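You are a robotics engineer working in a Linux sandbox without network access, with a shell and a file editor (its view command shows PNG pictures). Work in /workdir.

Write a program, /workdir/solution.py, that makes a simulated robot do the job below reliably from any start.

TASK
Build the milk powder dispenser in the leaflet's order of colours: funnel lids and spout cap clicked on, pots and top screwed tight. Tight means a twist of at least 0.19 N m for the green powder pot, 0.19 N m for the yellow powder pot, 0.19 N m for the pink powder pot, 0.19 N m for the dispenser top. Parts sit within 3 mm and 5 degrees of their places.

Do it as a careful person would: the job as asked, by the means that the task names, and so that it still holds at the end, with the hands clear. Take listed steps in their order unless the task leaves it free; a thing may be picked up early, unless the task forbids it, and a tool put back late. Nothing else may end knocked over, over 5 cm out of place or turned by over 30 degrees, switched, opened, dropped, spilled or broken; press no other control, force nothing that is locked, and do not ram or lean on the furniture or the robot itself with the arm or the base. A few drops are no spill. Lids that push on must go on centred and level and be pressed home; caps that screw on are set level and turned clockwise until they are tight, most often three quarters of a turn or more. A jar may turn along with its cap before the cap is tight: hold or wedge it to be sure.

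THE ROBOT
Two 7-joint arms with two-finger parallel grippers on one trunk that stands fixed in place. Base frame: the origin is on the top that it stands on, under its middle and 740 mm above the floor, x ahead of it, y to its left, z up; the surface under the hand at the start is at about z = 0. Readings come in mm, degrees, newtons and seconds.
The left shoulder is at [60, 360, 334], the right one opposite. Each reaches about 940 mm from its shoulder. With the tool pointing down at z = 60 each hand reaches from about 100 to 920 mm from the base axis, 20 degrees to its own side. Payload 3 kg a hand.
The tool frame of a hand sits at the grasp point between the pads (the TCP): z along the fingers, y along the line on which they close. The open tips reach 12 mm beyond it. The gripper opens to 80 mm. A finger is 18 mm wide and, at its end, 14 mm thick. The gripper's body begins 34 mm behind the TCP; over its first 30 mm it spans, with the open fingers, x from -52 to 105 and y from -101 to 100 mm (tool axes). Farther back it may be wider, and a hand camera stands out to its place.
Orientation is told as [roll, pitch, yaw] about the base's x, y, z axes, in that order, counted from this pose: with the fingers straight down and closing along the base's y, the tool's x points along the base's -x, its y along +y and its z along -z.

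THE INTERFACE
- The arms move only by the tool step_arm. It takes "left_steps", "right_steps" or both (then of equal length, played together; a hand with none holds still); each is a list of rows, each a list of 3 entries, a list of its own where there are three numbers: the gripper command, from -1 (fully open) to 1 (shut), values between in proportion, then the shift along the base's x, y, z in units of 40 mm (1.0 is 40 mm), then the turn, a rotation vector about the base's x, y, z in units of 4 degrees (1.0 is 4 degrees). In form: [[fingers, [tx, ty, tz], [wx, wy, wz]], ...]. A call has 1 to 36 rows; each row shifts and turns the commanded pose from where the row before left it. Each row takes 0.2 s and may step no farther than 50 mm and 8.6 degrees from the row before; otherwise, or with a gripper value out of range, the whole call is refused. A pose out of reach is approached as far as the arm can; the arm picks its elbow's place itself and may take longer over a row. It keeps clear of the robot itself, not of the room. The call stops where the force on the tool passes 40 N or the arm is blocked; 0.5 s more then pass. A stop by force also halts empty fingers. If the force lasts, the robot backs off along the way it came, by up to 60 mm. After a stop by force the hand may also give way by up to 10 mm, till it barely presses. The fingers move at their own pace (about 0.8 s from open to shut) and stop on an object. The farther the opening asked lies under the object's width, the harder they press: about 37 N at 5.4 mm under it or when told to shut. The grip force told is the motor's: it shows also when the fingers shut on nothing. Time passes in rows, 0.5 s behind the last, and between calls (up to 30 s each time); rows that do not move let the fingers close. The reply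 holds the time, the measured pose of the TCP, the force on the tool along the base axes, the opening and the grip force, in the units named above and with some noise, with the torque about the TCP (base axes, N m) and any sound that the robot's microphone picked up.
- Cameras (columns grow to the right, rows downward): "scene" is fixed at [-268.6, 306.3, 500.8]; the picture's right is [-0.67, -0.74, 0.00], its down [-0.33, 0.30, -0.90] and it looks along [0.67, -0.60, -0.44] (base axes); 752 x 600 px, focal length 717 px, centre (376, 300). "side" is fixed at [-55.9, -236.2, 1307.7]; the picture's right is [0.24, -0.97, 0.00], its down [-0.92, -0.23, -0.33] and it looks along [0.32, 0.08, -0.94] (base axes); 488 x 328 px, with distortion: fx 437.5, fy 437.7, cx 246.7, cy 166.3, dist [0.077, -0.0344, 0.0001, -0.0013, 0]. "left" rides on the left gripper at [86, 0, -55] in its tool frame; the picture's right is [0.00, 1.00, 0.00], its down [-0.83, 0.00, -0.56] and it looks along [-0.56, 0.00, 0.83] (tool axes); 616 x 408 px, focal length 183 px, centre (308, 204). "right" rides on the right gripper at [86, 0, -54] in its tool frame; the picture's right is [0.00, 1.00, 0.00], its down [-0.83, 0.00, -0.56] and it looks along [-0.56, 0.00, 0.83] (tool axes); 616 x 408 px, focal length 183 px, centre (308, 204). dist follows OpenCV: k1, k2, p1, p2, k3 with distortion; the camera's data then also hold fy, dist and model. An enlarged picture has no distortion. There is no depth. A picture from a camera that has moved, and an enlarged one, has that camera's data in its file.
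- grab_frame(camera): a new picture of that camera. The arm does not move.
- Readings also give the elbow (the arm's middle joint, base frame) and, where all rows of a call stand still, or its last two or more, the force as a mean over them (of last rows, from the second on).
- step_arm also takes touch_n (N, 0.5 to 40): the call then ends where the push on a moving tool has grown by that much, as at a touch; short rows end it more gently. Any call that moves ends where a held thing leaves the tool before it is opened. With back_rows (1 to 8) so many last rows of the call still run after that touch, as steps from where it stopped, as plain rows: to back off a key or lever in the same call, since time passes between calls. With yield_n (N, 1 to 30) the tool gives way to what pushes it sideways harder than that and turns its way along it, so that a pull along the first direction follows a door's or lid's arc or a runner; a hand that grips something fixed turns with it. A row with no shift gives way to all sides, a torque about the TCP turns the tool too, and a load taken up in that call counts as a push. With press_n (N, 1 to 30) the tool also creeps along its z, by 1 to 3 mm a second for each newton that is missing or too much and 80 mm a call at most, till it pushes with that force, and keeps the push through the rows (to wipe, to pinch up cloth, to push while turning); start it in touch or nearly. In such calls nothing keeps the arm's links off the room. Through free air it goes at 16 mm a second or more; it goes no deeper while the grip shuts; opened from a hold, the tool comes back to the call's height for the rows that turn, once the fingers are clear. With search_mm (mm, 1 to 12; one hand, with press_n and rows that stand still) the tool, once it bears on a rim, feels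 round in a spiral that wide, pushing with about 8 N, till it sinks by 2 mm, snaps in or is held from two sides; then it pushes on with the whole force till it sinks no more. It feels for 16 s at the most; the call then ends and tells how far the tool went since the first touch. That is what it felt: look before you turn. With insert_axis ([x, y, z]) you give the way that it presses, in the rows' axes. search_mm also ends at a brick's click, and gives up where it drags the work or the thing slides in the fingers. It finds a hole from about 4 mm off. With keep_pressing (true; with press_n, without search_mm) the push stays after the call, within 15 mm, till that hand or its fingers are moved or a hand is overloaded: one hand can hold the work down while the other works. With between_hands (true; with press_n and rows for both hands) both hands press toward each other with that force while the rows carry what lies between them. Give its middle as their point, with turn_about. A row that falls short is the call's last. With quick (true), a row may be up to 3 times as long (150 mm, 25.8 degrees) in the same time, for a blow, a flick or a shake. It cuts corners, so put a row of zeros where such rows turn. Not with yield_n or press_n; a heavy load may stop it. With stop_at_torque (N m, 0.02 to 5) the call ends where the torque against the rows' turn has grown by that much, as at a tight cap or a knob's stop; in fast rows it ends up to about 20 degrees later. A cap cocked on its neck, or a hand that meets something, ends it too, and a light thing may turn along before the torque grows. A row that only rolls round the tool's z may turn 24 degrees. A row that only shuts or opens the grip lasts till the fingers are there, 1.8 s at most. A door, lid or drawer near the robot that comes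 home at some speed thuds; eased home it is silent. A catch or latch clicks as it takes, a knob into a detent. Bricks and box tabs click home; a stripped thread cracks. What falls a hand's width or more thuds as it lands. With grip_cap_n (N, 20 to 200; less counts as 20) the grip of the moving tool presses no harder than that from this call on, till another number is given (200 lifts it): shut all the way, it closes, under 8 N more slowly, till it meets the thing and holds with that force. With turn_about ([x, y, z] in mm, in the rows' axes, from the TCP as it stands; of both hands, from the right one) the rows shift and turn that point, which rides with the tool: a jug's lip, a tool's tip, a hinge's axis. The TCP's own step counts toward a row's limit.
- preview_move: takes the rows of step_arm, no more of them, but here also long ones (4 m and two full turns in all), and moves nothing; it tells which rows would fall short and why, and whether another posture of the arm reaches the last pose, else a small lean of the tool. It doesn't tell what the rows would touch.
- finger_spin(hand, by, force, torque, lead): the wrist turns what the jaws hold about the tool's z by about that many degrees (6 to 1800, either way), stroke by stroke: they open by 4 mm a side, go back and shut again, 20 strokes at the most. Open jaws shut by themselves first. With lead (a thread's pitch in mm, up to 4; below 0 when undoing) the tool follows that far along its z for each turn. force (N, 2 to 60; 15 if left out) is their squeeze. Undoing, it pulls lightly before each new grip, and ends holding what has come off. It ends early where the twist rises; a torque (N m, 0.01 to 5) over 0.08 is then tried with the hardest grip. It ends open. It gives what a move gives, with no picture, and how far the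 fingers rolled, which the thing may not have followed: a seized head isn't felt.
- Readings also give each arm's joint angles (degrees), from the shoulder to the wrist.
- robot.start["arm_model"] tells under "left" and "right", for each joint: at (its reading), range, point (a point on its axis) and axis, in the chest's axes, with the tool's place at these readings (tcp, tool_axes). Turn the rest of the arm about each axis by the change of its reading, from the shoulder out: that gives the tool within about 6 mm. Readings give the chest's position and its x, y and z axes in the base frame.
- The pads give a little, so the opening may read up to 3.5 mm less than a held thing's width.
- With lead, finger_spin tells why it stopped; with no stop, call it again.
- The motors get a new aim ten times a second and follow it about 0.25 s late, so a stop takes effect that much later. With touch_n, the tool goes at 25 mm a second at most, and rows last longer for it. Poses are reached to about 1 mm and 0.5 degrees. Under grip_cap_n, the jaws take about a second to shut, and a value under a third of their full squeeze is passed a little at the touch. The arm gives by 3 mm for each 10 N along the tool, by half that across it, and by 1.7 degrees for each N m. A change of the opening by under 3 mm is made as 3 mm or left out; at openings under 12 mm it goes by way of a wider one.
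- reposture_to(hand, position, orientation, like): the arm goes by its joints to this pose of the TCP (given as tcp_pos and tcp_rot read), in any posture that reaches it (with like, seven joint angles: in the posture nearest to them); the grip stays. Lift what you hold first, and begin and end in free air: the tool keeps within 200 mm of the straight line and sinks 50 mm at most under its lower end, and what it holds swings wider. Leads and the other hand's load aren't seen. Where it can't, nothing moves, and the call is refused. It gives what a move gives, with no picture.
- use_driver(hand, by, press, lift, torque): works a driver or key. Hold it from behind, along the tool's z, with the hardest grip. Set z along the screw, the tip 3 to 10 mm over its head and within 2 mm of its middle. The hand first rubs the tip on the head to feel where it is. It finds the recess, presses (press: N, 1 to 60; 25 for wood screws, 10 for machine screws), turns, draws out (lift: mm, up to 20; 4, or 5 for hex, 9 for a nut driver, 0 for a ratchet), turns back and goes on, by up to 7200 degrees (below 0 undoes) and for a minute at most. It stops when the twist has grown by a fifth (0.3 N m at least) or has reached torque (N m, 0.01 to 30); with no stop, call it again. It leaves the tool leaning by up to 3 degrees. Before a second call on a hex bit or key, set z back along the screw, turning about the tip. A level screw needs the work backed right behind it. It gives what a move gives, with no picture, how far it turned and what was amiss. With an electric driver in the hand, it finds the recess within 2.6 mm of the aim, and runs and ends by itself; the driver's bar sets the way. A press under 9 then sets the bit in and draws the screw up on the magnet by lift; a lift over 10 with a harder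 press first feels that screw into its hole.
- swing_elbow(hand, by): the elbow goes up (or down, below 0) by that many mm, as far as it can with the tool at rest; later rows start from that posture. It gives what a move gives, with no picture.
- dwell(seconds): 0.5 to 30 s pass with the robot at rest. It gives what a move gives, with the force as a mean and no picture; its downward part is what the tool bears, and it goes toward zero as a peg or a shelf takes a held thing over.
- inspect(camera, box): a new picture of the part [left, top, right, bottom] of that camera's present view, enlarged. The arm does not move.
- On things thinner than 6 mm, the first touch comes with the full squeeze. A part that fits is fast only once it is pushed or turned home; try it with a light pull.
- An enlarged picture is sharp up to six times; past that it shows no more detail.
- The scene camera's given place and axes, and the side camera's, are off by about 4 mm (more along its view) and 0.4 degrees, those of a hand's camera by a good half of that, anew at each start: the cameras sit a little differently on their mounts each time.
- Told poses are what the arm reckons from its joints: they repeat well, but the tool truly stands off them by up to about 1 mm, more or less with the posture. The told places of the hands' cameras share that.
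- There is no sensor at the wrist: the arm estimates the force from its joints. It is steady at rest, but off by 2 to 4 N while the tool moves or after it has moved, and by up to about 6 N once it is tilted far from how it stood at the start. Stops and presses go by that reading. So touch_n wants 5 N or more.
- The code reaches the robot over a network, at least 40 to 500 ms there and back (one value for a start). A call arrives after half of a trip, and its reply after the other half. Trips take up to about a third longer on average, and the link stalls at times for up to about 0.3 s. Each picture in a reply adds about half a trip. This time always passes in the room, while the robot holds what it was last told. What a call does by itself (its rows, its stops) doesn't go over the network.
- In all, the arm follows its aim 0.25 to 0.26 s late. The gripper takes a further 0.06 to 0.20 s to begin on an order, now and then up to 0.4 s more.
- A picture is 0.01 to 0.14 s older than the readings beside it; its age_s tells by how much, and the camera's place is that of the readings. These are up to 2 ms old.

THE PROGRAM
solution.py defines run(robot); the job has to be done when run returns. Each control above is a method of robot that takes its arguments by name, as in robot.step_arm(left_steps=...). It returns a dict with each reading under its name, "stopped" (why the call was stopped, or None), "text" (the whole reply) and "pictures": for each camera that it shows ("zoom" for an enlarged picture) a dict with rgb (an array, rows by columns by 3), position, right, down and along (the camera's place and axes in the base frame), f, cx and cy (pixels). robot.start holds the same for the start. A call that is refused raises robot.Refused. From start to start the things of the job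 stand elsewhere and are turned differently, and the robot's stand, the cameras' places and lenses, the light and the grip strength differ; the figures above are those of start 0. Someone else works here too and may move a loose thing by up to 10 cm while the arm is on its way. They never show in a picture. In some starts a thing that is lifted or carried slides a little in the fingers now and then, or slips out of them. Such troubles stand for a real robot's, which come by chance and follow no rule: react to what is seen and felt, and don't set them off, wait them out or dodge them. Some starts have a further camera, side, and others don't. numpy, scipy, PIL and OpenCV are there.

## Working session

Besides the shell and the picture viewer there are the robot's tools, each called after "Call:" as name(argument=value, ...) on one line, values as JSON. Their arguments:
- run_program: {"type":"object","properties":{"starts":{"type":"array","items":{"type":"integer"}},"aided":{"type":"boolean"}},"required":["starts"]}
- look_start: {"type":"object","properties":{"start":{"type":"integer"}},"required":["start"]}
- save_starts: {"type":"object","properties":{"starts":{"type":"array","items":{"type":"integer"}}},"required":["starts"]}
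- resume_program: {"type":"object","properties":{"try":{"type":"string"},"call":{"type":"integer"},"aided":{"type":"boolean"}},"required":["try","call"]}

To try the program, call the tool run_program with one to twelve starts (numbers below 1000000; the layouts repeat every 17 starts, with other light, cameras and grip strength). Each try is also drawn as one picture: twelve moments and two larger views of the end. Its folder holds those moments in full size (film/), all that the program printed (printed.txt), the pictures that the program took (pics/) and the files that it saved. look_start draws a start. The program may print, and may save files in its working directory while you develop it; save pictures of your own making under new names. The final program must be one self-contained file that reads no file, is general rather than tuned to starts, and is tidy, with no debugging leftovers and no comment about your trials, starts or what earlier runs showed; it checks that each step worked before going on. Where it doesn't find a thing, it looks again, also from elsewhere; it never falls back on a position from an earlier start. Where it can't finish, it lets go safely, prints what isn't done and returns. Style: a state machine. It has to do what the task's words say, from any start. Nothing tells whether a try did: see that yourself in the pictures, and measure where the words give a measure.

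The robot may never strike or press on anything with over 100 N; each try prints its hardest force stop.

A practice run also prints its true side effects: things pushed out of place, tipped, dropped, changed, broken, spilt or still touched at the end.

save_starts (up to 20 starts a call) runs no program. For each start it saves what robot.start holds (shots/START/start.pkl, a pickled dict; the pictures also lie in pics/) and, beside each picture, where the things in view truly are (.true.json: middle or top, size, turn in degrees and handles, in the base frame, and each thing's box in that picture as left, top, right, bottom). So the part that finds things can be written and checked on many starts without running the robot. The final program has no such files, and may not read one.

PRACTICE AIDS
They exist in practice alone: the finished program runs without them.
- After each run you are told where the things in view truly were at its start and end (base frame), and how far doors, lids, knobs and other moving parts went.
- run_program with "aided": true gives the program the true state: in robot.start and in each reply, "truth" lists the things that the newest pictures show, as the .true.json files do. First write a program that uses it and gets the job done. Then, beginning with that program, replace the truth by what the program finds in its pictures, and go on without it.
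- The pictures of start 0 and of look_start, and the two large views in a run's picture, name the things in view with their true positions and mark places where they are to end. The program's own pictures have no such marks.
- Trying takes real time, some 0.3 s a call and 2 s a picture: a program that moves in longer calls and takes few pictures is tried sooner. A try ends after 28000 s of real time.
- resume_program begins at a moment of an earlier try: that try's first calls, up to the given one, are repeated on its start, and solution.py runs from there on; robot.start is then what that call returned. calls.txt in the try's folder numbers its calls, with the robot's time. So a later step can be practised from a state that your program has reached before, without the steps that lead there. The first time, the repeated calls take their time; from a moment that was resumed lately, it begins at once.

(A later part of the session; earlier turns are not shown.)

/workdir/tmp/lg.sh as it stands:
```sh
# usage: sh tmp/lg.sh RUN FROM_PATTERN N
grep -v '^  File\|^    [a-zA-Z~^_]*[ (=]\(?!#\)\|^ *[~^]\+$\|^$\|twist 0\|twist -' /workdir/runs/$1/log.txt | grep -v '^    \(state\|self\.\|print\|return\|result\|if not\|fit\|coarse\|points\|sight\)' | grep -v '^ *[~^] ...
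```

```bash
cd /workdir; for s in 40 41 43 44 45; do echo == $s; sh tmp/lg.sh 039_start$s 'DROP stack' 14 200 | grep -v "rint\|Traceback"; done; cat tmp/shots.py
```

```text
== 40
  DROP stack 3 [ 16.38 -23.39   0.  ]
tighten: INJECTED DROP
[202] search green powder pot right score 21 lean -0 [ 400. -330.  480.] spot None
    cand #64 pile up to the green powder pot 3 [ 315. -189.   26.] -> [ 314. -165.   29.] rise 0 up [ 0.06 -1.   -0.01] q 0.55 c 3937 true [ 313. -138.   29.] tilt 90 [ 316. -192.   29.] up [ 0.06 -1.
    cand #64 pile up to the green powder pot 2 [ 315. -189.   26.] -> [ 316. -186.   34.] rise 0 up [ 0.07 -0.98  0.18] q 0.29 c 2269 true [ 315. -170.   29.] tilt 90 [ 316. -192.   29.] up [ 0.05 -1.
[207] go_empty pile up to the green powder pot left score -1 lean 15 [ 316. -204.   97.] spot None
  scan #65 left distop [-1. -1.]
    lies #66 pile up to the green powder pot 3 [ 314. -165.   29.] -> [ 326. -228.   53.] rise 0 up [-0. -0. -1.] q 0.11 c -4607 true [ 313. -138.   29.] tilt 90 [ 316. -192.   29.] up [ 0.06 -1.    0
grasp: the pile up to the green powder pot is not where it was
[210] search pile up to the green powder pot right score 21 lean -0 [ 400. -330.  480.] spot None
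  scan #67 right
== 41
  DROP stack 3 [21.1  -5.65  0.  ]
tighten: INJECTED DROP
[261] search green powder pot right score 20 lean -0 [ 400. -330.  480.] spot None
    cand #61 pile up to the green powder pot 3 [300. -74.  26.] -> [330. -80.  30.] rise 0 up [-0.99  0.14 -0.02] q 0.60 c 3740 true [356. -80.  29.] tilt 91 [302. -73.  29.] up [-0.99  0.13  0.  ]
    cand #61 pile up to the green powder pot 2 [300. -74.  26.] -> [306. -76.  29.] rise 0 up [-0.99  0.13  0.01] q 0.54 c 1979 true [324. -76.  29.] tilt 91 [302. -73.  29.] up [-0.99  0.14  0.  ]
[267] go_empty yellow funnel lid left score 2 lean -0 [ 301. -131.   91.] spot [ 440. -200.]
  scan #62 left distop [-0. -1.]
  measure #63 yellow funnel lid left err [-0.8  -0.27] z 0.3 q 0.56 tilt 0
  in_hand #64 yellow funnel lid [ 0.03  0.   -0.08 -0.  ] q 0.18 fresh true [-0.3  -0.26  0.  ] 0 w 19.0
grasp: the yellow funnel lid is not in the fingers as it was
[276] put_down yellow funnel lid left score 19 lean -0 [ 440. -200.   91.] spot [ 440. -200.]
== 43
  DROP stack 3 [20.74 11.98  0.  ]
tighten: INJECTED DROP
[125] search green powder pot right score 20 lean -0 [ 399. -330.  480.] spot None
    cand #47 pile up to the green powder pot 3 [418. -37.  26.] -> [404. -73.  53.] rise 0 up [0. 0. 1.] q 0.67 c 3447 true [407. -73.  26.] tilt 0 [407. -73.  80.] up [0. 0. 1.]
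    cand #47 pile up to the green powder pot 2 [418. -37.  26.] -> [402. -81.  92.] rise 57 up [-0.04 -0.17  0.98] q 0.51 c 2565 true [407. -73.  58.] tilt 0 [407. -73.  80.] up [0. 0. 1.]
[129] go_empty green powder pot right score 20 lean -0 [404. -72. 150.] spot [ 420. -100.]
  scan #48 right pinlid [-2.  1.]
  measure #49 green powder pot right err [-1.19  0.08] z -0.0 q 0.63 tilt 0
  in_hand #50 green powder pot [ 0.27 -0.3   0.07  0.25] q 0.60 fresh true [ 0.13 -0.17 -0.  ] 0 w 56.8
[138] put_down green powder pot right score 23 lean 0 [ 420. -100.  150.] spot [ 420. -100.]
  in_hand #51 green powder pot [ 0.16 -0.2  -0.06  0.16] q 0.58  true [ 0.53 -0.35  0.4 ] 0 w 56.8
== 44
  DROP stack 3 [38.68  6.82  0.  ]
tighten: INJECTED DROP
[150] search green powder pot right score 20 lean -0 [ 400. -330.  480.] spot None
    cand #51 pile up to the green powder pot 3 [409.  10.  26.] -> [415. -33.  29.] rise 0 up [-0.17  0.99 -0.  ] q 0.65 c 3737 true [420. -58.  29.] tilt 90 [411.  -4.  29.] up [-0.16  0.99  0.  ]
    cand #51 pile up to the green powder pot 2 [409.  10.  26.] -> [401. -54.  80.] rise 46 up [-0.15  0.95 -0.29] q 0.31 c 2598 true [415. -26.  29.] tilt 90 [411.  -4.  29.] up [-0.18  0.98  0.  ]
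[155] go_empty pile up to the green powder pot left score -0 lean -15 [414. -26.  97.] spot None
    cand #53 yellow funnel lid 1 [168. -54.  12.] -> [143. -61.  12.] rise 0 up [0. 0. 1.] q 0.52 c 0 true [134. -63.  12.] tilt 0
    cand #53 yellow powder pot 1 [168. -54.  12.] -> [143. -59.  26.] rise 0 up [0. 0. 1.] q 0.47 c 0 true [162. 151.  26.] tilt 0
  scan #52 left yellid [9. 2.]
    lies #54 pile up to the green powder pot 3 [415. -33.  29.] -> [416.  -1.  53.] rise 0 up [-0. -0. -1.] q 0.16 c -1273 true [420. -58.  29.] tilt 90 [411.  -4.  29.] up [-0.16  0.99  0.  ]
grasp: the pile up to the green powder pot is not where it was
== 45
  DROP stack 3 [-14.3  -24.77   0.  ]
tighten: INJECTED DROP
[199] search green powder pot right score 22 lean -0 [ 400. -330.  480.] spot None
    cand #55 pile up to the green powder pot 3 [ 516. -218.   26.] -> [ 491. -232.   53.] rise 0 up [0. 0. 1.] q 0.63 c 3189 true [ 490. -235.   26.] tilt 0 [ 490. -235.   80.] up [0. 0. 1.]
    cand #55 pile up to the green powder pot 2 [ 516. -218.   26.] -> [ 494. -229.   30.] rise 0 up [-0. -0. -1.] q 0.43 c -1252 true [ 490. -235.   58.] tilt 0 [ 490. -235.   80.] up [0. 0. 1.]
[203] go_empty green powder pot right score 20 lean -0 [ 491. -180.  134.] spot None
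  measure #56 green powder pot right err [ 0.43 -0.33] z -0.6 q 0.57 tilt 0
  stroke green powder pot 0.3 []
  hold 90.0 101.0 10.34 [  66.46   24.9     4.45  134.22 -137.88   75.41 -195.29]
  in_hand #57 green powder pot [-0.13 -0.83 -0.46  0.1 ] q 0.53 fresh true [-0.71 -0.46  0.  ] 0 w 57.4
  in_hand #58 green powder pot [-0.49 -0.33  0.49 -0.31] q 0.55  true [-0.02 -1.33  0.3 ] 0 w 57.4
import pickle,glob,sys,cv2,numpy as np
def load(run):
    out=[]
    for f in sorted(glob.glob(f'/workdir/runs/{run}/shot_*.pkl')):
        d=pickle.load(open(f,'rb')); d['cam']['rgb']=cv2.imdecode(d['cam']['rgb'],1); d['n']=int(f[-7:-4]); d['run']=run; out.append(d)
    return out
def sheet(items,cols,w,out='/workdir/tmp/m.png'):
    ims=[]
    for im,t in items:
        im=cv2.resize(im,(w,int(w*408/616)),interpolation=cv2.INTER_AREA)[...,::-1].copy(); cv2.putText(im,t,(3,14),0,.45,(0,0,255),1); ims.append(im)
    while len(ims)%cols: ims.append(ims[0]*0)
    cv2.imwrite(out,np.vstack([np.hstack(ims[i:i+cols]) for i in range(0,len(ims),cols)]))
if __name__=='__main__':
    cols,w=int(sys.argv[1]),int(sys.argv[2]); items=[]
    for a in sys.argv[3:]:
        run,ns=a.split(':'); S=load(run)
        if ns=='?': print(run,' '.join(f"{d['n']}{d['tag'][:2]}" for d in S)); continue
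        for x in ns.split(','):
            lo,hi=(x.split('-')*2)[:2]
            items+=[(d['cam']['rgb'],f"{run[4:]} {d['n']} {d['tag']} {d['part']} {d['arm']}") for d in S if int(lo)<=d['n']<=int(hi)]
    if items: sheet(items,cols,w)
```

```bash
cd /workdir; sh tmp/lg.sh 039_start38 'PLAN' 200 | grep -B12 -m1 "landed green"; echo; sh tmp/lg.sh 039_start44 'DROP stack' 60 170 | grep "pile\|blue\|grasp" | tail -n +6 | head -14; echo; sh tmp/lg.sh 039_start39 DROP 400 170 | grep "cap" | awk '/q 0\.[5-9]|q 0\.4[89]/' | head; python3 tmp/shots.py 4 400 039_start34:49,53,56 039_start41:64 039_start40:66 039_start44:54 039_start35:73 039_start37:52
```

```text
  measure #40 blue powder pot left err [-0.77 -0.37] z -1.1 q 0.64 tilt 0
  landed blue funnel lid 49.3
   call 92 step_arm ['heard: snap']
  pressed blue funnel lid 45.20003360067925 ['heard: snap'] true z 46.0 rel 191.0 base [403.0, 30.0, 26.0] 0
  measure #41 blue funnel lid left err [-1.34 -0.36] z -0.2 q 0.65 tilt 0
[101] go_empty green powder pot left score 13 lean -0 [ 289. -340.   96.] spot None
  scan #42 left grepot [ 1. -1.] pinlid [ 1. -1.]
  measure #43 green powder pot left err [ 0.53 -0.89] z 0.5 q 0.66 tilt 0
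  in_hand #44 green powder pot [-0.59  0.47  0.75 -0.13] q 0.62 fresh true [-1.18 -0.05  0.01] 0 w 57.6
[116] carry green powder pot left score 14 lean -0 [427. -16. 133.] spot None
  in_hand #45 green powder pot [ 0.33  0.08 -0.06  0.16] q 0.57  true [-0.38  2.53  1.51] 0 w 57.6
  measure #46 blue funnel lid left err [-0.9  -0.05] z 0.1 q 0.66 tilt 0
  landed green powder pot 11.79

[159] search pile up to the green powder pot right score 24 lean -0 [ 400. -330.  480.] spot None
    cand #56 pile up to the green powder pot 3 [ 327. -108.   26.] -> [379. -96.  81.] rise 36 up [-0.89 -0.2  -0.41] q 0.29 c 2892 true [420. -58.  29.] tilt 90 [411.  -
    cand #56 pile up to the green powder pot 2 [ 327. -108.   26.] -> [345. -85.  40.] rise 0 up [-0.04 -0.46  0.89] q 0.49 c 1441 true [415. -26.  29.] tilt 90 [411.  -4
[162] search pile up to the green powder pot right score 24 lean -0 [ 400. -330.  480.] spot None
    cand #58 blue powder pot 1 [420. -62.  26.] -> [420. -59.  29.] rise 0 up [-0.16  0.99  0.  ] q 0.64 c 2274 true [420. -58.  29.] tilt 90
[168] go_empty blue powder pot left score -27 lean -15 [443. -56. 116.] spot None
    lies #61 blue powder pot 1 [420. -59.  29.] -> [420. -59.  29.] rise 0 up [-0.17  0.99  0.  ] q 0.56 c 2717 true [420. -58.  29.] tilt 90
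grasp: the fingers met something over the blue powder pot
[175] go_empty blue powder pot left score -26 lean -15 [443. -55. 115.] spot None
    lies #64 blue powder pot 1 [420. -59.  29.] -> [421. -59.  29.] rise 0 up [-0.17  0.99 -0.01] q 0.54 c 2713 true [421. -58.  29.] tilt 90
grasp: the fingers met something over the blue powder pot
[182] go_empty blue powder pot left score -27 lean -15 [444. -54. 116.] spot None
    lies #67 blue powder pot 1 [421. -59.  29.] -> [421. -58.  29.] rise 0 up [-0.17  0.99  0.  ] q 0.54 c 2716 true [421. -58.  29.] tilt 90
grasp: the fingers met something over the blue powder pot

    cand #68 spout cap 1 [418. -88.   6.] -> [430. -69.  14.] rise 0 up [0.73 0.69 0.  ] q 0.54 c -122 true [ 275. -105.    6.] tilt 0
    lies #76 spout cap 1 [430. -69.  14.] -> [446. -32.  57.] rise 43 up [-0.66 -0.73 -0.18] q 0.65 c 314 true [ 275. -105.    6.] tilt 0
    lies #78 spout cap 1 [446. -32.  57.] -> [503.   9.  14.] rise 0 up [-0.69  0.73  0.  ] q 0.52 c -4 true [ 275. -105.    6.] tilt 0
    cand #100 spout cap 1 [-270.  162.    6.] -> [-308.  191.   14.] rise 0 up [-0.46 -0.89  0.  ] q 0.54 c 187 true [ 275. -105.    6.] tilt 0
    cand #118 spout cap 1 [-147.   -4.    6.] -> [-156.    2.   14.] rise 0 up [0.54 0.84 0.  ] q 0.53 c 195 true [ 275. -105.    6.] tilt 0
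    cand #122 spout cap 1 [269.   4.   6.] -> [294.  -6.  14.] rise 0 up [1.  0.1 0. ] q 0.49 c -120 true [ 275. -105.    6.] tilt 0
```

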